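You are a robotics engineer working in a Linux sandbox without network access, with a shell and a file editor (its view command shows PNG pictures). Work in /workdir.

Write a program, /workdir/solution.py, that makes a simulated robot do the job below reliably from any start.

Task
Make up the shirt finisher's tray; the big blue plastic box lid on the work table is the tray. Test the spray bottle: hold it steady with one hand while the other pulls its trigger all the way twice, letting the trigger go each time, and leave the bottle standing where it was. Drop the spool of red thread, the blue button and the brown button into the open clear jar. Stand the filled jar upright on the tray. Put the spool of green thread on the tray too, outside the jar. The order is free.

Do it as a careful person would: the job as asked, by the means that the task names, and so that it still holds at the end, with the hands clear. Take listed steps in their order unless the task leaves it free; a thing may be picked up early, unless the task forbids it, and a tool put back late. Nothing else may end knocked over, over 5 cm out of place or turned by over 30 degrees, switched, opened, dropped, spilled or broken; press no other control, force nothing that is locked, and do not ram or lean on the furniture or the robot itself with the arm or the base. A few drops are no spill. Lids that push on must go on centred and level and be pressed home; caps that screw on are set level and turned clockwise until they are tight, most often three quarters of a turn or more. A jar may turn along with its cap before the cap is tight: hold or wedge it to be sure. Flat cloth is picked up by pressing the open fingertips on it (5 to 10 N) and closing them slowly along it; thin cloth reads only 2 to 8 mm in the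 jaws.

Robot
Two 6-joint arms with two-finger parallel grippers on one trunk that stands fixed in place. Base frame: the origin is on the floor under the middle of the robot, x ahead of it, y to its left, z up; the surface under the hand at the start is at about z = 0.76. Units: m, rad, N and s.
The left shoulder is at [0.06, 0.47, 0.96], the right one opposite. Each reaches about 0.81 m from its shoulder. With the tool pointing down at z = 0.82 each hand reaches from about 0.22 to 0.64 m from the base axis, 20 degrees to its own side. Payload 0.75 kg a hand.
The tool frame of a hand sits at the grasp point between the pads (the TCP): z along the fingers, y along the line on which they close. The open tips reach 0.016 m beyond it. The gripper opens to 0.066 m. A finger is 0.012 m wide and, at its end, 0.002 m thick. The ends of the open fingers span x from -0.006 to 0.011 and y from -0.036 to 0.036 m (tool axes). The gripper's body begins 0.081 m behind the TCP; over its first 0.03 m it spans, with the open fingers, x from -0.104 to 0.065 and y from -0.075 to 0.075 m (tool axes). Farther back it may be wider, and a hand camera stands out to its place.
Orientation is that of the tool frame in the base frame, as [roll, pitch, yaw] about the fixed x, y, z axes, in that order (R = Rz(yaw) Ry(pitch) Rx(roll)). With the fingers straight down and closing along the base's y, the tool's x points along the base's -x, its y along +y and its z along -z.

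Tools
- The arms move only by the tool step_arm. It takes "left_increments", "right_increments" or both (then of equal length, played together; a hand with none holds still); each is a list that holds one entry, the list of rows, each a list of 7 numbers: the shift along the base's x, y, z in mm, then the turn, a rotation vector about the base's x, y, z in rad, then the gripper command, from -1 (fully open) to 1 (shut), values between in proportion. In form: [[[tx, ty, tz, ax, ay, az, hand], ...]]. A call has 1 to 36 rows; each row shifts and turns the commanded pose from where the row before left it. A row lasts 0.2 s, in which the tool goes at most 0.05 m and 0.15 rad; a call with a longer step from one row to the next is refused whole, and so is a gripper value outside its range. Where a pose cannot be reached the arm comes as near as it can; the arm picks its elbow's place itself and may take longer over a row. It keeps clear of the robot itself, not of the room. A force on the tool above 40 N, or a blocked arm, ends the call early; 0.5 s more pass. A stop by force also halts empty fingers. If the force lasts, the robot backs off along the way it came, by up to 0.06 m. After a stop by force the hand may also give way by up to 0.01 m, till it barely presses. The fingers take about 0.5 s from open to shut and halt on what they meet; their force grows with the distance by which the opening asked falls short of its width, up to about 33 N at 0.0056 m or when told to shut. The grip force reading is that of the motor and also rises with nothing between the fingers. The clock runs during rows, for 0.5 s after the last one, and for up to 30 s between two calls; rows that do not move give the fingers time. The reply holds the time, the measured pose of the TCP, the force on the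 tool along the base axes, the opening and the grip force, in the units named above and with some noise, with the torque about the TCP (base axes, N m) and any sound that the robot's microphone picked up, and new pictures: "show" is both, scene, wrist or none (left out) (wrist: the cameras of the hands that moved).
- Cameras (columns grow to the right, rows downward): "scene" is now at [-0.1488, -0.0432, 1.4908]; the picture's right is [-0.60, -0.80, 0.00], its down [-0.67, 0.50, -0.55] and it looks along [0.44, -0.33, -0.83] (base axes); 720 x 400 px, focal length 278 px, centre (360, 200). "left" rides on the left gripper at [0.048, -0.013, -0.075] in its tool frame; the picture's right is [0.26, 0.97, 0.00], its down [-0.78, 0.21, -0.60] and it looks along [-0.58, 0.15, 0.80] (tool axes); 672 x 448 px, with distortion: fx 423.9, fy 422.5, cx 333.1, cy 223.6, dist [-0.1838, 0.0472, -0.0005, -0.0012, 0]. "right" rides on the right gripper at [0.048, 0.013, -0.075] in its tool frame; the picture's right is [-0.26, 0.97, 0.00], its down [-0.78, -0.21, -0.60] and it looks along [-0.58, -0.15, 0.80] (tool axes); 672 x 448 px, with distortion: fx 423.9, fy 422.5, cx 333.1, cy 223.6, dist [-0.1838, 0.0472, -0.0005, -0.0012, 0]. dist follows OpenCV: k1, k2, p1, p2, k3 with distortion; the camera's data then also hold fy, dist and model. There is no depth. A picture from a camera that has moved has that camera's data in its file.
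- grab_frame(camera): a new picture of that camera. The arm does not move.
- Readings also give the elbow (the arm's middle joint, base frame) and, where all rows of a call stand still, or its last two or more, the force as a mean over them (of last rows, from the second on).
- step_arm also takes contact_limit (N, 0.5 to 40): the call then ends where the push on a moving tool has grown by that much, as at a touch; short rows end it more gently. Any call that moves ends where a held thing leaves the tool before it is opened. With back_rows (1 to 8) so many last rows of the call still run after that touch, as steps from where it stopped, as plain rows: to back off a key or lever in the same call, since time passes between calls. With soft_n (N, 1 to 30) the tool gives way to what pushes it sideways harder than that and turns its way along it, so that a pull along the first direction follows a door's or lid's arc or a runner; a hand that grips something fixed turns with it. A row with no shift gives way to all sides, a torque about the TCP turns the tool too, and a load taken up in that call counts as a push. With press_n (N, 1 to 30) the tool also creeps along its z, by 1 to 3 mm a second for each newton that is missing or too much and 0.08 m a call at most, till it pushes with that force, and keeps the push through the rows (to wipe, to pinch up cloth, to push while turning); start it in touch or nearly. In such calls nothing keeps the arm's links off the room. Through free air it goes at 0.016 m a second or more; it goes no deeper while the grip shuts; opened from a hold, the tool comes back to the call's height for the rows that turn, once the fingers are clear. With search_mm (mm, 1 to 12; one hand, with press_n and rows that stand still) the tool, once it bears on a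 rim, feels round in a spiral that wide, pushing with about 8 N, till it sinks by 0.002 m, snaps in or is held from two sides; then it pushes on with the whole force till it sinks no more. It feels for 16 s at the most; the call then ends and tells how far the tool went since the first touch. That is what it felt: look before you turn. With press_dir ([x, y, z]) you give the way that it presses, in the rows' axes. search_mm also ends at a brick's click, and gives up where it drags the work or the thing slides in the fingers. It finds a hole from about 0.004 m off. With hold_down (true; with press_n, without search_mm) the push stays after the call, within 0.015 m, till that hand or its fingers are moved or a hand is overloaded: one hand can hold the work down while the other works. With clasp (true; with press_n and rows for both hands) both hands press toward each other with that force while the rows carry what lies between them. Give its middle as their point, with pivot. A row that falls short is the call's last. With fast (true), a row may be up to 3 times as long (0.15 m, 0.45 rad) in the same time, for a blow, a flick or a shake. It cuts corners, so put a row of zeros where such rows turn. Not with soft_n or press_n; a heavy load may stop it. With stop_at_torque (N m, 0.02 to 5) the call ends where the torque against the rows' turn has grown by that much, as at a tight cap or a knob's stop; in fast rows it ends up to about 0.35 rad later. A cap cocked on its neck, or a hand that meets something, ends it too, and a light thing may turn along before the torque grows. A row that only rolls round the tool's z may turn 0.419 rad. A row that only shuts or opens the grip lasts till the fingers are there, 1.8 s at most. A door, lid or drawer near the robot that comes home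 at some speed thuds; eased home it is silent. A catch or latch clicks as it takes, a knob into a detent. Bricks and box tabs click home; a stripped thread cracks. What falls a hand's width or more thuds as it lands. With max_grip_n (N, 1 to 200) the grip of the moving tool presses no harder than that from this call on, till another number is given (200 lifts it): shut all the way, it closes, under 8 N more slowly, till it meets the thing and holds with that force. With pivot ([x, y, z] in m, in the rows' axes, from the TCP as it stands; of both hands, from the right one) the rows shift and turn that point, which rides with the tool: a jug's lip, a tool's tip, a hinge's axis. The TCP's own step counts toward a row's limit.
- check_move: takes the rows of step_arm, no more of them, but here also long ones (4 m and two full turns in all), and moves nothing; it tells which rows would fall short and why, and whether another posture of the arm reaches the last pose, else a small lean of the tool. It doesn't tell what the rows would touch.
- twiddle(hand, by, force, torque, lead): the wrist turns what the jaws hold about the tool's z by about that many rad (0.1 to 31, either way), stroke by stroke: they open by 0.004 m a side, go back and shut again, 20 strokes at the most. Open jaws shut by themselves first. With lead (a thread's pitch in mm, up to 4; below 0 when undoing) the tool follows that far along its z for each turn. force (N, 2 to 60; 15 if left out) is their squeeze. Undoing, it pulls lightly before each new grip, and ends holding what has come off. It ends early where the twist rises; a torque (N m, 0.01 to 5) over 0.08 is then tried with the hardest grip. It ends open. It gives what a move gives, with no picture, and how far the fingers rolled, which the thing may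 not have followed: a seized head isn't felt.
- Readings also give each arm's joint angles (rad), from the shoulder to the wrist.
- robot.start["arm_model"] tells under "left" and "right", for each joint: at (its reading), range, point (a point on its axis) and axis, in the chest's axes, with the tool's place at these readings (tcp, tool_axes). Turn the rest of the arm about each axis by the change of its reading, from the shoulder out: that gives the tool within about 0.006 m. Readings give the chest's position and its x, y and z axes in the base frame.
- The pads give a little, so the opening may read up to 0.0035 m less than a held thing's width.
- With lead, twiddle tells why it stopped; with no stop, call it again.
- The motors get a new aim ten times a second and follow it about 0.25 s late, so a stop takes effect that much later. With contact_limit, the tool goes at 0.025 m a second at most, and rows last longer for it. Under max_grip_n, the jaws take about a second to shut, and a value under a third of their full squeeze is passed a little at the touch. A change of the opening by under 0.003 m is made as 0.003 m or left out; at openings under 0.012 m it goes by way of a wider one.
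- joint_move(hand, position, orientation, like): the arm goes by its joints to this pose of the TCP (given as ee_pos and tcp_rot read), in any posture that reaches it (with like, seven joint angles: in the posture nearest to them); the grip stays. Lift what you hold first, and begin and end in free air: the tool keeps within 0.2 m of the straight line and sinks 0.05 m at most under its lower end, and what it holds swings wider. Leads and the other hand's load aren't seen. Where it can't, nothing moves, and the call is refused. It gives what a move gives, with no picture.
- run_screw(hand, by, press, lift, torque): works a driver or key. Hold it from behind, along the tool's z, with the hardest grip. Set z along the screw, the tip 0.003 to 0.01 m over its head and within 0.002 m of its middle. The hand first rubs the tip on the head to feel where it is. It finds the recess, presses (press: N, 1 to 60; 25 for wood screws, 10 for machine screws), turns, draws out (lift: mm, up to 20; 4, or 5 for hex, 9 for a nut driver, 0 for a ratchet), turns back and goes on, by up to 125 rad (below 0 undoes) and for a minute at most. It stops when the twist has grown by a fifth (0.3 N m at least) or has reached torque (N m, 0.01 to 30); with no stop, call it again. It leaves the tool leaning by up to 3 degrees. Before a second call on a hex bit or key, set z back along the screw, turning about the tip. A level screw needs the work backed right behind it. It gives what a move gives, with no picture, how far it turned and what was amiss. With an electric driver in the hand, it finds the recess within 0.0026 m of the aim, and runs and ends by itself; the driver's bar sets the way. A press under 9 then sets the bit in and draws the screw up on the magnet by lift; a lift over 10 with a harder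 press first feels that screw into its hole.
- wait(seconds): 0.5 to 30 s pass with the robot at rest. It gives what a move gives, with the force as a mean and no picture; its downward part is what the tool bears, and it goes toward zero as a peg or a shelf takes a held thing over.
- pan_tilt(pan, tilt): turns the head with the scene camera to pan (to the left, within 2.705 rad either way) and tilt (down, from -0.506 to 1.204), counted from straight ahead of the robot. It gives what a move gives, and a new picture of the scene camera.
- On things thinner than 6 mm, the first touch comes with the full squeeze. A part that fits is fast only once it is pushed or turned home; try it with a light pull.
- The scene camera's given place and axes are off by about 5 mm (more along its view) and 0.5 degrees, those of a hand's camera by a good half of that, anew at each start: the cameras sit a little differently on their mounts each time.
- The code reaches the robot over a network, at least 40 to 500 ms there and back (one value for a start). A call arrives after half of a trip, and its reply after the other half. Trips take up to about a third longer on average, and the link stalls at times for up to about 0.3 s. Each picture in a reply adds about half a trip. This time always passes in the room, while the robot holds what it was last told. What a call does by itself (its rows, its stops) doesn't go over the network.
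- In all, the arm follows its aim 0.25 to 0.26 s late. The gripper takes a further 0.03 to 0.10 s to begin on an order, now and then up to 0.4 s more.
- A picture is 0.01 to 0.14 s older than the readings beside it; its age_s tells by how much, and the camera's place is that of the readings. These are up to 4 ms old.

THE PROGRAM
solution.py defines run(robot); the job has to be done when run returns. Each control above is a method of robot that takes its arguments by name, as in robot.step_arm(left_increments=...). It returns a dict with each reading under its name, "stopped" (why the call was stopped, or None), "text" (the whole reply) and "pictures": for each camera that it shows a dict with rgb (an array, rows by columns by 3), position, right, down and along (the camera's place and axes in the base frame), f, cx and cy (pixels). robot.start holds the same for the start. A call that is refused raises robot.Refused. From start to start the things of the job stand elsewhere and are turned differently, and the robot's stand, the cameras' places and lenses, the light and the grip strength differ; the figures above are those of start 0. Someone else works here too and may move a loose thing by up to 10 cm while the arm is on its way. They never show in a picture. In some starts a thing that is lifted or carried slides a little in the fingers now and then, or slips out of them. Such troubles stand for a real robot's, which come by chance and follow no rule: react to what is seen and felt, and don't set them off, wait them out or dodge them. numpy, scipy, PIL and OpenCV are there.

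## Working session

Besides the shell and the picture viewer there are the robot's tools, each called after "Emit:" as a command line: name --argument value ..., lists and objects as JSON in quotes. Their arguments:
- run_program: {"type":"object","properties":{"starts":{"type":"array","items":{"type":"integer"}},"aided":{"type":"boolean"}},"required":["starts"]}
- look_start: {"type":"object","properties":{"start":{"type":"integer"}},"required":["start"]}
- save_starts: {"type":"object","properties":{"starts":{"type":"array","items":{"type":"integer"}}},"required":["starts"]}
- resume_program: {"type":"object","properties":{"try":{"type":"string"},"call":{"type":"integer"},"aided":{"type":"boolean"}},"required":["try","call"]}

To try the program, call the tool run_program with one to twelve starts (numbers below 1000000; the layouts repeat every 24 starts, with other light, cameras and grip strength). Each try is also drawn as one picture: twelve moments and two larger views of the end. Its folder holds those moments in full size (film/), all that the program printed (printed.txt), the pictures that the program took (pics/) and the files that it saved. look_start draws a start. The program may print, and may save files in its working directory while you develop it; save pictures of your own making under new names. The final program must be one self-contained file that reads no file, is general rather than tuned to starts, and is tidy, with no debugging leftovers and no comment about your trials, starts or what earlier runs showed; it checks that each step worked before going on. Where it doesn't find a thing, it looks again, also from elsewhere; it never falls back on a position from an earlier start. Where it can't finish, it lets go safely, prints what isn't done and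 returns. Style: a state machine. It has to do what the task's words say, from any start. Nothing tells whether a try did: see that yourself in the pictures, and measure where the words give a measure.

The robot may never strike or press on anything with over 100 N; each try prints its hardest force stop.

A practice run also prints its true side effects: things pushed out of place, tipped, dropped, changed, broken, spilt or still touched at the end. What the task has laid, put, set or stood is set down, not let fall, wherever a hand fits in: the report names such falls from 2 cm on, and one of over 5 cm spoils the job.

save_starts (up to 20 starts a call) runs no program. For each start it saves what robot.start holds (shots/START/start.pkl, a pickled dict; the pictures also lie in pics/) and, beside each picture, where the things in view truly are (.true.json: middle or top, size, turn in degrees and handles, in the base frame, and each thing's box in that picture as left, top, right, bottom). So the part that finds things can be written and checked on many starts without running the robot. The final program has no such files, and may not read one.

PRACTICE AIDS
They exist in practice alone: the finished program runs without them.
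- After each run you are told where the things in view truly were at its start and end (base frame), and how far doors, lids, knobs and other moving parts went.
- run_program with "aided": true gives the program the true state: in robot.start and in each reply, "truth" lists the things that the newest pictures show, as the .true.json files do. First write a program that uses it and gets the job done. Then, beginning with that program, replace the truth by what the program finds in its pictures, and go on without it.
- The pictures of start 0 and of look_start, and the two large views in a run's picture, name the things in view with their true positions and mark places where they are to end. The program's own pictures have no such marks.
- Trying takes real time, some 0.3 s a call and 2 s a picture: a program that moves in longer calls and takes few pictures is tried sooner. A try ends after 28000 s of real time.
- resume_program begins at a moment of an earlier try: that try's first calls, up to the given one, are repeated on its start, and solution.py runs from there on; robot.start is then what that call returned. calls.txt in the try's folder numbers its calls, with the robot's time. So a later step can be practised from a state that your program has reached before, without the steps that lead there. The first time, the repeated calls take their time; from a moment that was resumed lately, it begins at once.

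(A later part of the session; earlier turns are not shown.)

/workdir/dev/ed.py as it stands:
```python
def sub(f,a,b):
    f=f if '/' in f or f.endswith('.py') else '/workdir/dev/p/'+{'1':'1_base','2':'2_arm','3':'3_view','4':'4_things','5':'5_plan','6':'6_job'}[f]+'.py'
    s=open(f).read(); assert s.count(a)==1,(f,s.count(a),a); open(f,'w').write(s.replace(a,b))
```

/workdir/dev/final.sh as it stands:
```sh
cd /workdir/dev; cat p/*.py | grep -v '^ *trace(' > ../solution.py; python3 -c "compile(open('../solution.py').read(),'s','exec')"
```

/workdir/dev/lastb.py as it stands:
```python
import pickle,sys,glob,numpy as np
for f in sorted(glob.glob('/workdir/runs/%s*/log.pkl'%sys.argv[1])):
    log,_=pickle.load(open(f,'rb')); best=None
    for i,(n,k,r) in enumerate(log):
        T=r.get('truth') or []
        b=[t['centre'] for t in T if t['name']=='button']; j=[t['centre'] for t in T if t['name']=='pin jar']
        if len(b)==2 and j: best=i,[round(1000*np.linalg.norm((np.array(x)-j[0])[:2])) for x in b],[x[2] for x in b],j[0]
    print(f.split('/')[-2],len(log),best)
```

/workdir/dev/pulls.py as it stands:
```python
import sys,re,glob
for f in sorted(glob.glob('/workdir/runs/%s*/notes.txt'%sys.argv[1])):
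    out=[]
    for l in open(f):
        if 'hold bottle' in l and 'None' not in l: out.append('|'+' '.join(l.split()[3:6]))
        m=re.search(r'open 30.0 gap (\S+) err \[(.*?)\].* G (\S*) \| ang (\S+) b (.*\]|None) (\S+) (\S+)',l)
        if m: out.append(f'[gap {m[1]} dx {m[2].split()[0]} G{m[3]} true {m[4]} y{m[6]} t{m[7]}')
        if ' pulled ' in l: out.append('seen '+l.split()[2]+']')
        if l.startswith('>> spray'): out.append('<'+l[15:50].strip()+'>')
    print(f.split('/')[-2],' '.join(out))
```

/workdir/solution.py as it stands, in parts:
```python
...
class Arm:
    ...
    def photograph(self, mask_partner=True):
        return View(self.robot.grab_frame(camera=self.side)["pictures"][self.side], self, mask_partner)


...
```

Emit:
run_program --starts '[81,104,105,106,107,110,112]' --aided true

```text
start 81: the program ran to its end; ended at 673 s after 321 calls; force stops 0; side effects: none; picture: runs/026_start81/film.png
truly, at the start (base frame, m): spray bottle middle [0.41, -0.06, 0.86], turned 180.0 degrees; spray trigger middle [0.375, -0.079, 0.967], turned to -0.0 degrees (shut 0.0, open 20.0); thread spool middle [0.299, -0.229, 0.781], turned -21.0 degrees; pin jar middle [0.278, -0.12, 0.826], turned 25.0 degrees; button middle [0.368, -0.128, 0.762], turned -104.0 degrees; button middle [0.444, -0.359, 0.762], turned -10.0 degrees; box lid middle [0.6, -0.14, 0.772], turned -90.0 degrees; thread spool middle [0.419, 0.034, 0.781], turned -44.0 degrees; spray head middle [0.398, -0.064, 0.892], turned 180.0 degrees; cloth offcut middle [0.249, 0.147, 0.761], its own corners [[0.234, 0.176, 0.76], [0.227, 0.093, 0.76], [0.269, 0.107, 0.761], [0.264, 0.207, 0.761]], 100% lying open; folded white shirt middle [0.417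, 0.289, 0.795], its own corners (two of the hem, then the upper outer ends) [[0.585, 0.317, 0.792], [0.581, 0.262, 0.793], [0.52, 0.307, 0.791], [0.516, 0.264, 0.796]], the middle of its top edge [0.607, 0.287, 0.789], 26% lying open; stiff black shirt middle [0.445, 0.278, 0.766], turned -89.0 degrees; tag string middle [0.541, 0.247, 0.802]; stiff black shirt middle [0.458, 0.31, 0.779], turned -87.0 degrees
truly, at the end (base frame, m): spray bottle middle [0.415, -0.06, 0.86], turned -174.0 degrees; spray trigger middle [0.382, -0.082, 0.967], turned to -0.0 degrees (shut 0.0, open 20.0); thread spool middle [0.536, -0.101, 0.808], turned -62.0 degrees; pin jar middle [0.535, -0.11, 0.845], turned 8.0 degrees; button middle [0.54, -0.128, 0.785], turned -147.0 degrees; button middle [0.515, -0.105, 0.785], turned 11.0 degrees; box lid middle [0.6, -0.14, 0.772], turned -90.0 degrees; thread spool middle [0.521, -0.223, 0.801], turned -58.0 degrees; iron heat dial middle [0.307, 0.507, 0.853], turned to 0.0 degrees (shut 0.0, open 270.0); iron middle [0.3, 0.505, 0.867], turned -166.0 degrees; folded white shirt middle [0.417, 0.289, 0.795], its own corners (two of the hem, then the upper outer ends) [[0.585, 0.317, 0.792], [0.581, 0.262, 0.793], [0.52, 0.307, 0.791], [0.516, 0.264, 0.796]], the middle of its top edge [0.607, 0.287, 0.789], 26% lying open; stiff black shirt middle [0.458, 0.31, 0.779], turned -87.0 degrees; hang tag middle [0.516, 0.304, 0.803], its own corners [[0.55, 0.269, 0.8], [0.528, 0.351, 0.8], [0.483, 0.339, 0.803], [0.505, 0.257, 0.803]], 100% lying open; stiff black shirt middle [0.445, 0.278, 0.766], turned -89.0 degrees
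truly, parts that move: spray trigger turns from 0 (shut) to 20 (open) degrees: -0 at the start, -0 to 20 on the way, -0 at the end; iron heat dial turns from 0 (shut) to 270 (open) degrees: 0 at the start, 0 to 0 on the way, 0 at the end
The job is done.
cpu 46

start 104: the program ran to its end; ended at 741 s after 318 calls; force stops 0; side effects: none; picture: runs/026_start104/film.png
truly, at the start (base frame, m): spray bottle middle [0.41, -0.06, 0.86], turned 180.0 degrees; spray trigger middle [0.375, -0.079, 0.967], turned to -0.0 degrees (shut 0.0, open 20.0); thread spool middle [0.276, -0.098, 0.781], turned -141.0 degrees; pin jar middle [0.37, -0.192, 0.826], turned 52.0 degrees; button middle [0.249, -0.059, 0.762], turned -172.0 degrees; button middle [0.246, -0.281, 0.762], turned -2.0 degrees; box lid middle [0.607, -0.152, 0.772], turned 92.0 degrees; thread spool middle [0.27, -0.013, 0.781], turned -166.0 degrees; spray head middle [0.398, -0.064, 0.892], turned 180.0 degrees; cloth offcut middle [0.249, 0.147, 0.761], its own corners [[0.234, 0.176, 0.76], [0.227, 0.093, 0.76], [0.269, 0.107, 0.761], [0.264, 0.207, 0.761]], 100% lying open; folded white shirt middle [0.417, 0.289, 0.795], its own corners (two of the hem, then the upper outer ends) [[0.585, 0.317, 0.792], [0.581, 0.262, 0.793], [0.52, 0.307, 0.791], [0.516, 0.264, 0.796]], the middle of its top edge [0.607, 0.287, 0.789], 26% lying open; stiff black shirt middle [0.445, 0.278, 0.766], turned -89.0 degrees; tag string middle [0.541, 0.247, 0.802]; stiff black shirt middle [0.458, 0.31, 0.779], turned -87.0 degrees
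truly, at the end (base frame, m): spray bottle middle [0.416, -0.058, 0.86], turned -180.0 degrees; spray trigger middle [0.381, -0.078, 0.967], turned to -0.0 degrees (shut 0.0, open 20.0); thread spool middle [0.54, -0.127, 0.798], turned 61.0 degrees; pin jar middle [0.546, -0.121, 0.845], turned -53.0 degrees; button middle [0.561, -0.112, 0.785], turned 116.0 degrees; button middle [0.57, -0.123, 0.795], turned -112.0 degrees; box lid middle [0.607, -0.152, 0.772], turned 92.0 degrees; thread spool middle [0.532, -0.241, 0.801], turned -162.0 degrees; iron heat dial middle [0.307, 0.507, 0.853], turned to 0.0 degrees (shut 0.0, open 270.0); iron middle [0.3, 0.505, 0.867], turned -166.0 degrees; folded white shirt middle [0.417, 0.289, 0.795], its own corners (two of the hem, then the upper outer ends) [[0.585, 0.317, 0.792], [0.581, 0.262, 0.793], [0.52, 0.307, 0.791], [0.516, 0.264, 0.796]], the middle of its top edge [0.607, 0.287, 0.789], 26% lying open; stiff black shirt middle [0.458, 0.31, 0.779], turned -87.0 degrees; hang tag middle [0.516, 0.304, 0.803], its own corners [[0.55, 0.269, 0.8], [0.528, 0.351, 0.8], [0.483, 0.339, 0.803], [0.505, 0.257, 0.803]], 100% lying open
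truly, parts that move: spray trigger turns from 0 (shut) to 20 (open) degrees: -0 at the start, -0 to 20 on the way, -0 at the end; iron heat dial turns from 0 (shut) to 270 (open) degrees: 0 at the start, 0 to 0 on the way, 0 at the end
The job is done.
cpu 48

start 105: the program ran to its end; ended at 669 s after 311 calls; force stops 0; side effects: none; picture: runs/026_start105/film.png
truly, at the start (base frame, m): spray bottle middle [0.41, -0.06, 0.86], turned 180.0 degrees; spray trigger middle [0.375, -0.079, 0.967], turned to -0.0 degrees (shut 0.0, open 20.0); thread spool middle [0.299, -0.229, 0.781], turned -21.0 degrees; pin jar middle [0.278, -0.12, 0.826], turned 25.0 degrees; button middle [0.368, -0.128, 0.762], turned -104.0 degrees; button middle [0.444, -0.359, 0.762], turned -10.0 degrees; box lid middle [0.6, -0.14, 0.772], turned -90.0 degrees; thread spool middle [0.419, 0.034, 0.781], turned -44.0 degrees; spray head middle [0.398, -0.064, 0.892], turned 180.0 degrees; cloth offcut middle [0.249, 0.147, 0.761], its own corners [[0.234, 0.176, 0.76], [0.227, 0.093, 0.76], [0.269, 0.107, 0.761], [0.264, 0.207, 0.761]], 100% lying open; folded white shirt middle [0.417, 0.289, 0.795], its own corners (two of the hem, then the upper outer ends) [[0.585, 0.317, 0.792], [0.581, 0.262, 0.793], [0.52, 0.307, 0.791], [0.516, 0.264, 0.796]], the middle of its top edge [0.607, 0.287, 0.789], 26% lying open; stiff black shirt middle [0.445, 0.278, 0.766], turned -89.0 degrees; tag string middle [0.541, 0.247, 0.802]
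truly, at the end (base frame, m): spray bottle middle [0.415, -0.056, 0.86], turned -179.0 degrees; spray trigger middle [0.38, -0.075, 0.967], turned to -0.0 degrees (shut 0.0, open 20.0); thread spool middle [0.541, -0.173, 0.805], turned 31.0 degrees; pin jar middle [0.539, -0.168, 0.845], turned 90.0 degrees; button middle [0.529, -0.15, 0.785], turned -62.0 degrees; button middle [0.53, -0.149, 0.789], turned -30.0 degrees; box lid middle [0.6, -0.14, 0.772], turned -90.0 degrees; thread spool middle [0.526, -0.281, 0.801], turned -59.0 degrees; iron heat dial middle [0.307, 0.507, 0.853], turned to 0.0 degrees (shut 0.0, open 270.0); iron middle [0.3, 0.505, 0.867], turned -166.0 degrees; folded white shirt middle [0.417, 0.289, 0.795], its own corners (two of the hem, then the upper outer ends) [[0.585, 0.317, 0.792], [0.581, 0.262, 0.793], [0.52, 0.307, 0.791], [0.516, 0.264, 0.796]], the middle of its top edge [0.607, 0.287, 0.789], 26% lying open; stiff black shirt middle [0.458, 0.31, 0.779], turned -87.0 degrees; hang tag middle [0.516, 0.304, 0.803], its own corners [[0.55, 0.269, 0.8], [0.528, 0.351, 0.8], [0.483, 0.339, 0.803], [0.505, 0.257, 0.803]], 100% lying open
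truly, parts that move: spray trigger turns from 0 (shut) to 20 (open) degrees: -0 at the start, -0 to 20 on the way, -0 at the end; iron heat dial turns from 0 (shut) to 270 (open) degrees: 0 at the start, 0 to 0 on the way, 0 at the end
The job is done.
cpu 43

start 106: the program ran to its end; ended at 734 s after 327 calls; force stops 0; side effects: none; picture: runs/026_start106/film.png
truly, at the start (base frame, m): spray bottle middle [0.41, -0.11, 0.86], turned -180.0 degrees; spray trigger middle [0.375, -0.129, 0.967], turned to -0.0 degrees (shut 0.0, open 20.0); thread spool middle [0.334, -0.026, 0.781], turned -34.0 degrees; pin jar middle [0.33, -0.241, 0.826], turned -128.0 degrees; button middle [0.315, -0.351, 0.762], turned 80.0 degrees; box lid middle [0.6, -0.19, 0.772], turned -90.0 degrees; thread spool middle [0.392, -0.041, 0.781], turned -15.0 degrees; spray head middle [0.398, -0.114, 0.892], turned 180.0 degrees; iron heat dial middle [0.307, 0.457, 0.853], turned to 0.0 degrees (shut 0.0, open 270.0); iron middle [0.3, 0.455, 0.867], turned -166.0 degrees; folded white shirt middle [0.417, 0.24, 0.795], its own corners (two of the hem, then the upper outer ends) [[0.584, 0.267, 0.792], [0.581, 0.212, 0.793], [0.52, 0.257, 0.791], [0.516, 0.214, 0.796]], the middle of its top edge [0.606, 0.237, 0.789], 26% lying open; hang tag middle [0.516, 0.254, 0.803], its own corners [[0.55, 0.219, 0.8], [0.528, 0.301, 0.8], [0.483, 0.289, 0.803], [0.505, 0.207, 0.803]], 100% lying open; stiff black shirt middle [0.458, 0.26, 0.779], turned -87.0 degrees; tag string middle [0.541, 0.197, 0.802]
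truly, at the end (base frame, m): spray bottle middle [0.413, -0.109, 0.86], turned -179.0 degrees; spray trigger middle [0.378, -0.128, 0.967], turned to -0.0 degrees (shut 0.0, open 20.0); thread spool middle [0.534, -0.162, 0.808], turned -70.0 degrees; pin jar middle [0.54, -0.16, 0.845], turned 158.0 degrees; button middle [0.548, -0.157, 0.785], turned -88.0 degrees; button middle [0.56, -0.155, 0.791], turned -91.0 degrees; box lid middle [0.6, -0.19, 0.772], turned -90.0 degrees; thread spool middle [0.524, -0.274, 0.801], turned 33.0 degrees; iron heat dial middle [0.307, 0.457, 0.853], turned to 0.0 degrees (shut 0.0, open 270.0); iron middle [0.3, 0.455, 0.867], turned -166.0 degrees; spray head middle [0.402, -0.114, 0.892], turned -179.0 degrees; folded white shirt middle [0.417, 0.24, 0.795], its own corners (two of the hem, then the upper outer ends) [[0.584, 0.267, 0.792], [0.581, 0.212, 0.793], [0.52, 0.257, 0.791], [0.516, 0.214, 0.796]], the middle of its top edge [0.606, 0.237, 0.789], 26% lying open
truly, parts that move: spray trigger turns from 0 (shut) to 20 (open) degrees: -0 at the start, -0 to 20 on the way, -0 at the end; iron heat dial turns from 0 (shut) to 270 (open) degrees: 0 at the start, 0 to 0 on the way, 0 at the end
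green spool: it is no longer where it was
The job is done.
cpu 42

start 107: the program ran to its end; ended at 656 s after 324 calls; force stops 0; side effects: none; picture: runs/026_start107/film.png
truly, at the start (base frame, m): spray bottle middle [0.46, -0.11, 0.86], turned -180.0 degrees; spray trigger middle [0.425, -0.129, 0.967], turned to -0.0 degrees (shut 0.0, open 20.0); thread spool middle [0.295, -0.134, 0.781], turned 141.0 degrees; pin jar middle [0.437, -0.268, 0.826], turned 97.0 degrees; button middle [0.33, -0.262, 0.762], turned 62.0 degrees; button middle [0.366, -0.305, 0.762], turned -129.0 degrees; box lid middle [0.65, -0.213, 0.772], turned -90.0 degrees; thread spool middle [0.376, -0.053, 0.781], turned -124.0 degrees; spray head middle [0.448, -0.114, 0.892], turned 180.0 degrees; iron heat dial middle [0.357, 0.457, 0.853], turned to 0.0 degrees (shut 0.0, open 270.0); iron middle [0.35, 0.455, 0.867], turned -166.0 degrees
truly, at the end (base frame, m): spray bottle middle [0.464, -0.107, 0.86], turned -177.0 degrees; spray trigger middle [0.43, -0.127, 0.967], turned to -0.0 degrees (shut 0.0, open 20.0); thread spool middle [0.579, -0.136, 0.807], turned 42.0 degrees; pin jar middle [0.585, -0.128, 0.845], turned 3.0 degrees; button middle [0.596, -0.145, 0.785], turned 44.0 degrees; box lid middle [0.65, -0.213, 0.772], turned -90.0 degrees; thread spool middle [0.575, -0.299, 0.801], turned -154.0 degrees; iron heat dial middle [0.357, 0.457, 0.853], turned to 0.0 degrees (shut 0.0, open 270.0); iron middle [0.35, 0.455, 0.867], turned -166.0 degrees; spray head middle [0.453, -0.112, 0.892], turned -177.0 degrees
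truly, parts that move: spray trigger turns from 0 (shut) to 20 (open) degrees: -0 at the start, -0 to 20 on the way, -0 at the end; iron heat dial turns from 0 (shut) to 270 (open) degrees: 0 at the start, 0 to 0 on the way, 0 at the end
The job is done.
cpu 52

start 110: the program ran to its end; ended at 774 s after 333 calls; force stops 0; side effects: none; picture: runs/026_start110/film.png
truly, at the start (base frame, m): spray bottle middle [0.41, -0.06, 0.86], turned -180.0 degrees; spray trigger middle [0.375, -0.079, 0.967], turned to -0.0 degrees (shut 0.0, open 20.0); thread spool middle [0.294, -0.056, 0.781], turned -137.0 degrees; pin jar middle [0.396, -0.174, 0.826], turned -139.0 degrees; button middle [0.265, -0.122, 0.762], turned -97.0 degrees; button middle [0.278, -0.265, 0.762], turned 151.0 degrees; box lid middle [0.6, -0.14, 0.772], turned -90.0 degrees; thread spool middle [0.377, 0.01, 0.781], turned 164.0 degrees; spray head middle [0.398, -0.064, 0.892], turned 180.0 degrees; cloth offcut middle [0.249, 0.147, 0.761], its own corners [[0.234, 0.176, 0.76], [0.227, 0.093, 0.76], [0.269, 0.107, 0.761], [0.264, 0.207, 0.761]], 100% lying open; folded white shirt middle [0.417, 0.29, 0.795], its own corners (two of the hem, then the upper outer ends) [[0.584, 0.317, 0.792], [0.581, 0.262, 0.793], [0.52, 0.307, 0.791], [0.516, 0.264, 0.796]], the middle of its top edge [0.606, 0.287, 0.789], 26% lying open; stiff black shirt middle [0.445, 0.278, 0.766], turned -89.0 degrees; tag string middle [0.541, 0.247, 0.802]; stiff black shirt middle [0.458, 0.31, 0.779], turned -87.0 degrees; hang tag middle [0.516, 0.304, 0.803], its own corners [[0.55, 0.269, 0.8], [0.528, 0.351, 0.8], [0.483, 0.339, 0.803], [0.505, 0.257, 0.803]], 100% lying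 open
truly, at the end (base frame, m): spray bottle middle [0.418, -0.06, 0.86], turned -173.0 degrees; spray trigger middle [0.385, -0.083, 0.967], turned to -0.0 degrees (shut 0.0, open 20.0); thread spool middle [0.529, -0.122, 0.808], turned 122.0 degrees; pin jar middle [0.539, -0.111, 0.845], turned -139.0 degrees; button middle [0.543, -0.111, 0.785], turned -100.0 degrees; button middle [0.547, -0.102, 0.79], turned -146.0 degrees; box lid middle [0.6, -0.14, 0.772], turned -90.0 degrees; thread spool middle [0.525, -0.223, 0.801], turned 149.0 degrees; iron heat dial middle [0.307, 0.507, 0.853], turned to 0.0 degrees (shut 0.0, open 270.0); iron middle [0.3, 0.505, 0.867], turned -166.0 degrees; folded white shirt middle [0.417, 0.29, 0.795], its own corners (two of the hem, then the upper outer ends) [[0.584, 0.317, 0.792], [0.581, 0.262, 0.793], [0.52, 0.307, 0.791], [0.516, 0.264, 0.796]], the middle of its top edge [0.606, 0.287, 0.789], 26% lying open; stiff black shirt middle [0.458, 0.31, 0.779], turned -87.0 degrees; hang tag middle [0.516, 0.304, 0.803], its own corners [[0.55, 0.269, 0.8], [0.528, 0.351, 0.8], [0.483, 0.339, 0.803], [0.505, 0.257, 0.803]], 100% lying open; stiff black shirt middle [0.445, 0.278, 0.766], turned -89.0 degrees
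truly, parts that move: spray trigger turns from 0 (shut) to 20 (open) degrees: -0 at the start, -0 to 20 on the way, -0 at the end; iron heat dial turns from 0 (shut) to 270 (open) degrees: 0 at the start, 0 to 0 on the way, 0 at the end
The job is done.
cpu 46

start 112: the program ran to its end; ended at 626 s after 316 calls; force stops 0; side effects: none; picture: runs/026_start112/film.png
truly, at the start (base frame, m): spray bottle middle [0.41, -0.06, 0.86], turned -180.0 degrees; spray trigger middle [0.375, -0.079, 0.967], turned to -0.0 degrees (shut 0.0, open 20.0); thread spool middle [0.31, -0.074, 0.781], turned -81.0 degrees; pin jar middle [0.356, -0.211, 0.826], turned -169.0 degrees; button middle [0.281, -0.259, 0.762], turned 76.0 degrees; button middle [0.261, -0.191, 0.762], turned 1.0 degrees; box lid middle [0.6, -0.14, 0.772], turned -90.0 degrees; thread spool middle [0.342, 0.017, 0.781], turned -16.0 degrees; spray head middle [0.398, -0.064, 0.892], turned 180.0 degrees; cloth offcut middle [0.249, 0.147, 0.761], its own corners [[0.234, 0.176, 0.76], [0.227, 0.093, 0.76], [0.269, 0.107, 0.761], [0.264, 0.207, 0.761]], 100% lying open; folded white shirt middle [0.417, 0.29, 0.795], its own corners (two of the hem, then the upper outer ends) [[0.584, 0.317, 0.792], [0.581, 0.262, 0.793], [0.52, 0.307, 0.791], [0.516, 0.264, 0.796]], the middle of its top edge [0.606, 0.287, 0.789], 26% lying open; stiff black shirt middle [0.445, 0.278, 0.766], turned -89.0 degrees; stiff black shirt middle [0.458, 0.31, 0.779], turned -87.0 degrees; hang tag middle [0.516, 0.304, 0.803], its own corners [[0.55, 0.269, 0.8], [0.528, 0.351, 0.8], [0.483, 0.339, 0.803], [0.505, 0.257, 0.803]], 100% lying open
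truly, at the end (base frame, m): spray bottle middle [0.416, -0.061, 0.86], turned -171.0 degrees; spray trigger middle [0.384, -0.085, 0.967], turned to -0.0 degrees (shut 0.0, open 20.0); thread spool middle [0.548, -0.103, 0.808], turned 148.0 degrees; pin jar middle [0.537, -0.114, 0.845], turned 82.0 degrees; button middle [0.517, -0.113, 0.785], turned -157.0 degrees; button middle [0.54, -0.113, 0.785], turned -77.0 degrees; box lid middle [0.6, -0.14, 0.772], turned -90.0 degrees; thread spool middle [0.522, -0.228, 0.801], turned 14.0 degrees; iron heat dial middle [0.307, 0.507, 0.853], turned to 0.0 degrees (shut 0.0, open 270.0); iron middle [0.3, 0.505, 0.867], turned -166.0 degrees; folded white shirt middle [0.417, 0.29, 0.795], its own corners (two of the hem, then the upper outer ends) [[0.584, 0.317, 0.792], [0.581, 0.262, 0.793], [0.52, 0.307, 0.791], [0.516, 0.264, 0.796]], the middle of its top edge [0.606, 0.287, 0.789], 26% lying open; stiff black shirt middle [0.458, 0.31, 0.779], turned -87.0 degrees; hang tag middle [0.516, 0.304, 0.803], its own corners [[0.55, 0.269, 0.8], [0.528, 0.351, 0.8], [0.483, 0.339, 0.803], [0.505, 0.257, 0.803]], 100% lying open; stiff black shirt middle [0.445, 0.278, 0.766], turned -89.0 degrees
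truly, parts that move: spray trigger turns from 0 (shut) to 20 (open) degrees: -0 at the start, -0 to 20 on the way, -0 at the end; iron heat dial turns from 0 (shut) to 270 (open) degrees: 0 at the start, 0 to 0 on the way, 0 at the end
green spool: it is no longer where it was
The job is done.
cpu 49
```

```bash
cd /workdir/dev; python3 pulls.py 026; python3 lastb.py 026; cp -r p p_026; sh final.sh; python3 unused.py; wc -l ../solution.py; grep -n "trace\|pickle\|open(\"\|truth" ../solution.py | head; sed -n 60,210p ../solution.py
```

```text
026_start104 |left -120 85 [gap 49.9 dx -0.7 G32.5 true 20.0 y-180.0 t1 seen 22.2] [gap 49.7 dx -2.6 G32.5 true 20.0 y-179.0 t0 seen 21.8]
026_start105 |left -120 85 [gap 49.6 dx -1.7 G33.4 true 20.0 y-179.0 t1 seen 21.7] [gap 49.8 dx -1.1 G30.6 true 20.0 y-178.0 t1 seen 21.5]
026_start106 |left -105 85 [gap 50.0 dx -1.2 G30.7 true 20.0 y-179.0 t0 seen 22.1] [gap 49.8 dx -3.3 G30.7 true 20.0 y-179.0 t1 seen 21.9]
026_start107 |left -90 75 [gap 50.2 dx -1.9 G32.7 true 20.0 y-179.0 t0 seen 22.3] [gap 49.6 dx -2.7 G33.0 true 20.0 y-178.0 t1 seen 22.3]
026_start110 |left -120 85 [gap 49.6 dx -2.9 G32.6 true 20.0 y-177.0 t1 seen 21.6] [gap 48.4 dx -2.4 G32.0 true 20.0 y-173.0 t2 seen 21.5]
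026_start112 |left -120 85 [gap 48.5 dx -2.2 G29.3 true 20.0 y-173.0 t2 seen 22.2] [gap 47.6 dx 0.4 G32.3 true 20.0 y-170.0 t2 seen 22.0]
026_start81 |left -120 85 [gap 50.0 dx -3.7 G32.8 true 20.0 y-179.0 t1 seen 21.7] [gap 48.9 dx -2.3 G32.6 true 20.0 y-176.0 t3 seen 21.8]
026_start104 319 (318, [17, 24], [0.785, 0.795], [0.546, -0.121, 0.845])
026_start105 312 (177, [19, 21], [0.808, 0.812], [0.278, -0.122, 0.869])
026_start106 328 (327, [9, 21], [0.785, 0.791], [0.54, -0.16, 0.845])
026_start107 325 (324, [20, 20], [0.785, 0.785], [0.585, -0.128, 0.845])
026_start110 334 (333, [4, 12], [0.785, 0.79], [0.539, -0.111, 0.845])
026_start112 317 (316, [20, 3], [0.785, 0.785], [0.537, -0.114, 0.845])
026_start81 322 (321, [19, 21], [0.785, 0.785], [0.535, -0.11, 0.845])
attr angle 538
1853 lines; over 120: 0 max 120
1853 ../solution.py
def pointing(yaw, tilt):
    """Tool axes with a level closing line; the fingers lean by tilt from straight down toward yaw."""
    return spin(2, yaw) @ spin(1, np.pi - np.asarray(tilt, float))


def yaw_of(axes):
    return np.arctan2(-axes[..., 0, 1], axes[..., 1, 1])


def tilt_of(axes):
    return np.arctan2(-axes[..., 2, 0], -axes[..., 2, 2])


def combinations(*values):
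    """Every combination of the values, as one flat array for each argument."""
    return [a.ravel() for a in np.meshgrid(*values, indexing="ij")]


# ---------------------------------------------------------------- the arms' shape

SHOULDER = {"left": np.array([0.06, 0.47, 0.96]), "right": np.array([0.06, -0.47, 0.96])}
MIRROR = {"left": -1.0, "right": 1.0}
UPPER_ARM, FOREARM, HAND = np.array([0.05955, 0.0, 0.3]), 0.3, 0.2
JOINT_LOW = np.array([-2.9, -1.6, 0.6, -2.9, -1.7, -2.9])
JOINT_HIGH = np.array([2.9, 1.15, 2.85, 2.9, 2.05, 2.9])
STRAIGHT_WRIST = 0.3            # a wrist that is bent by less than this is nearly singular
FULL_GAP = 0.066
TIP = np.array([0.0036, 0.0, 0.0158])   # middle of the fingers' ends, in the tool frame
TIP_HALF_WIDTH = 0.0047
NO_LOAD = np.zeros((0, 3))

# Spheres (x, y, z, radius) that fill a finger, y counted from its pad, and the gripper's body.
FINGER = 1e-3 * np.array([
    [1, 1.5, 13.3, 2.5], [6.3, 1.5, 13.3, 2.5], [0, 3.5, 6, 4], [6.5, 3.5, 6, 4],
    [0, 5.5, -4, 5.5], [7, 5.5, -4, 5.5], [-1, 8, -16, 8], [8, 8, -16, 8],
    [-2, 11, -32, 11], [9, 11, -32, 11], [-2, 14, -52, 14], [16, 14, -52, 14],
    [-2, 15, -72, 15], [16, 15, -72, 15]])
BODY = 1e-3 * np.array(
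    [[x, y, -98, 20] for x in (-10, 14) for y in (-58, -29, 0, 29, 58)]
    + [[-78, -10, -108, 30], [-78, 10, -108, 30], [-45, 0, -118, 27], [48, -13, -86, 22],
       [48, 13, -86, 22], [0, 0, -130, 42], [0, 0, -165, 38], [0, 0, -200, 42]])


def links(side, q):
    """Elbow, wrist, TCP and tool axes for joint angles q."""
    axes = spin(2, q[..., 0]) @ spin(1, q[..., 1])
    elbow = SHOULDER[side] + axes @ UPPER_ARM
    axes = axes @ spin(1, q[..., 2])
    wrist = elbow + FOREARM * axes[..., 2]
    axes = axes @ spin(2, q[..., 3]) @ spin(1, q[..., 4]) @ spin(2, q[..., 5])
    return elbow, wrist, wrist + HAND * axes[..., 2], axes


def forward(side, q):
    return links(side, q)[2:]


def inverse(side, position, axes, bend):
    """Joint angles for tool poses, with the wrist bent to the side of bend; NaN if out of reach."""
    d = position - HAND * axes[..., 2] - SHOULDER[side]
    out = np.hypot(d[..., 0], d[..., 1])
    upper, crook = np.linalg.norm(UPPER_ARM), np.arctan2(UPPER_ARM[0], UPPER_ARM[2])
    cosine = (out ** 2 + d[..., 2] ** 2 - upper ** 2 - FOREARM ** 2) / (2 * upper * FOREARM)
    fold = np.arccos(np.clip(cosine, -1, 1))
    waist = np.arctan2(d[..., 1], d[..., 0])
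    lift = np.arctan2(out, d[..., 2]) - np.arctan2(FOREARM * np.sin(fold), upper + FOREARM * cosine)
    m = np.swapaxes(spin(2, waist) @ spin(1, lift + fold), -1, -2) @ axes
    q = np.stack([waist, lift - crook, fold + crook,
                  np.arctan2(bend * m[..., 1, 2], bend * m[..., 0, 2]),
                  bend * np.arccos(np.clip(m[..., 2, 2], -1, 1)),
                  np.arctan2(bend * m[..., 2, 1], -bend * m[..., 2, 0])], -1)
    good = ((q > JOINT_LOW) & (q < JOINT_HIGH)).all(-1) & (np.abs(q[..., 4]) > STRAIGHT_WRIST)
    return np.where(good[..., None], q, np.nan)


def reachable(q):
    return np.isfinite(q[..., 0])


def arm_spheres(side, q, gap, load=NO_LOAD):
    """Centres and radii of spheres that fill the arm: first its load, then the fingers, then the rest."""
    finger = FINGER + [0, gap / 2, 0, 0]
    hand = np.vstack([np.c_[load, np.zeros(len(load))], finger, finger * [1, -1, 1, 1], BODY])
    elbow, wrist, tcp, axes = links(side, q)
    centres = [tcp[..., None, :] + hand[:, :3] @ np.swapaxes(axes, -1, -2),
               wrist[..., None, :] + np.linspace(0.17, 1, 6)[:, None] * (elbow - wrist)[..., None, :]]
    return np.concatenate(centres, -2), np.r_[hand[:, 3], np.full(5, 0.042), 0.055]


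# ---------------------------------------------------------------- obstacles and routes

def block(centre, z, half=(0.0, 0.0), corner=0.0, yaw=0.0, skin=0.0):
    """An upright block from z[0] to z[1], grown by corner sideways and by skin all round."""
    return [centre[0], centre[1], z[0], z[1], half[0], half[1], corner, yaw, skin]


def distances(points, blocks):
    """Signed distance of each point to the nearest of the blocks."""
    x, y, low, high, half_x, half_y, corner, yaw, skin = np.array(blocks, np.float32).T
    points = points.astype(np.float32)
    dx, dy, z = points[..., :1] - x, points[..., 1:2] - y, points[..., 2:]
    a = np.abs(dx * np.cos(yaw) + dy * np.sin(yaw)) - half_x
    b = np.abs(dy * np.cos(yaw) - dx * np.sin(yaw)) - half_y

    def join(u, v):
        return np.sqrt(np.maximum(u, 0) ** 2 + np.maximum(v, 0) ** 2) + np.minimum(np.maximum(u, v), 0)

    return (join(join(a, b) - corner, np.maximum(low - z, z - high)) - skin).min(-1)


def shortest_route(nodes, tolls, weights, passable):
    """The numbers of the nodes on a short chain of passable legs, or None. It leads from the first node
    to one of the goals, which are the next nodes; tolls adds a cost to each goal."""
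    cost = cdist(nodes * weights, nodes * weights) + 0.01
    cost[cost > np.sort(cost, axis=1)[:, min(16, len(nodes) - 1), None]] = 0
    known = {}

    def free(a, b):
        if (a, b) not in known:
            known[a, b] = passable(nodes[a], nodes[b])
        return known[a, b]

    for _ in range(150):
        length, before = dijkstra(cost, directed=False, indices=0, return_predecessors=True)
        chain = [1 + np.argmin(length[1:1 + len(tolls)] + tolls)]
        if not np.isfinite(length[chain[0]]):
            return None
        while chain[0] != 0:
            chain.insert(0, before[chain[0]])
        blocked = [leg for leg in zip(chain, chain[1:]) if not free(*leg)]
        for a, b in blocked:
            cost[a, b] = cost[b, a] = 0
        if not blocked:
            route = [0]
            while route[-1] != chain[-1]:
                route.append(next(node for node in reversed(chain) if free(route[-1], node)))
            return route
    return None


def between(a, b, count):
    return a + np.linspace(0, 1, int(count) + 1)[:, None] * (b - a)


def eased(count):
    """Shares of a move for so many rows, starting and ending gently."""
    share = np.linspace(0, 1, int(count) + 1)[1:]
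    return share - 0.1 * np.sin(2 * np.pi * share)


# ---------------------------------------------------------------- moving an arm
```

```bash
cd /workdir/dev; python3 - <<'E'
from ed import sub
sub('5',"        return arm.photograph()\n\n\n    def look_from_aside","        return arm.photograph()\n\n    def look_from_aside")
E
sh final.sh; python3 unused.py; python3 -m pyflakes ../solution.py 2>&1 | head -5; grep -n "#" ../solution.py | grep -v -- "-------" | cut -c1-150
```

```text
attr angle 538
1852 lines; over 120: 0 max 120
python3.13: No module named pyflakes
85:STRAIGHT_WRIST = 0.3            # a wrist that is bent by less than this is nearly singular
87:TIP = np.array([0.0036, 0.0, 0.0158])   # middle of the fingers' ends, in the tool frame
91:# Spheres (x, y, z, radius) that fill a finger, y counted from its pad, and the gripper's body.
217:        self.errors = np.zeros(12)          # joint offsets, then the camera's shift and turn on its mount
218:        self.cast = np.zeros(3)             # of the camera's colours, as logarithms
219:        self.opening = FULL_GAP             # as commanded
221:        self.drift = np.zeros(6)            # which way each joint last ran, from -1 to 1
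400:FOCAL, SIZE = 423.0, (780, 490)         # of the pictures, once they are rid of distortion
402:WORK_LOW, WORK_HIGH = np.array([0.21, -0.62]), np.array([0.72, 0.16])     # where things are looked for
405:# Corners of the two convex parts of a finger, y counted from its pad.
641:# Convex parts of each thing, with their colours. The spray bottle's nozzle points along its x.
660:# The colour that gives each thing away, its height and the width of its patch.
664:# Edge strength and share of the right colour from which on a thing counts as seen.
953:MARGIN = 0.025                          # kept between the arms and everything else on their way
954:YAWS, TILTS = np.radians(np.arange(-180, 180, 15)), np.radians(np.arange(-56, 57, 8))     # of the hand, to choose from
957:# The joint angles of postures for looking. With a straighter elbow, friction alone nears the force limit.
959:LAUNDRY_FROM_TRAY = 0.29                # this far left of the tray's middle the free part of the table ends
1066:        swings = np.linspace(arm.target, joints(ends[1:]), 12)      # which way round the joints can turn the tool
1184:GUARD = 22.0                            # an unexpected touch of this force ends a move near things
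1185:MOST_STATES, MOST_SETBACKS = 200, 7     # after so many the whole job, or one step of it, is given up
1188:HOVER = 0.04 * UP                       # this far over the jar's mouth the hand stops to look
1189:OVERHEAD = TABLE + JAR_HEIGHT + 0.055   # from this height the hand comes straight down to a small thing
1190:# The trigger is squeezed toward the collar behind it: the height at which the collar is met, its radius,
1191:# the openings that go with a pulled trigger, the distances at which the hand stops to look on its way in,
1192:# and the rolls of the hand that are tried.
1196:# How high a thing is gripped, how far the fingertips go past that, the opening on the way in, the force,
1197:# the openings of a good grip, the distances at which the hand stops to look on its way in, how much higher
1198:# it comes in, and how much it matters that the fingers point straight down.
1224:        if thing.toppled:                   # held by its neck, with the fingers leaning toward its bottom
1260:        self.bottle_home = None             # how the bottle stood before a hand first took it
1261:        self.upset = False                  # whether the jar has lain on its side since its filling was checked
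1443:            merit += 0.15 * self.setbacks[self.step] * self.random.normal(size=len(merit))     # to vary what has failed
1618:            with contextlib.suppress(Failure):      # a trigger that gives way is taken for a lost hold
```

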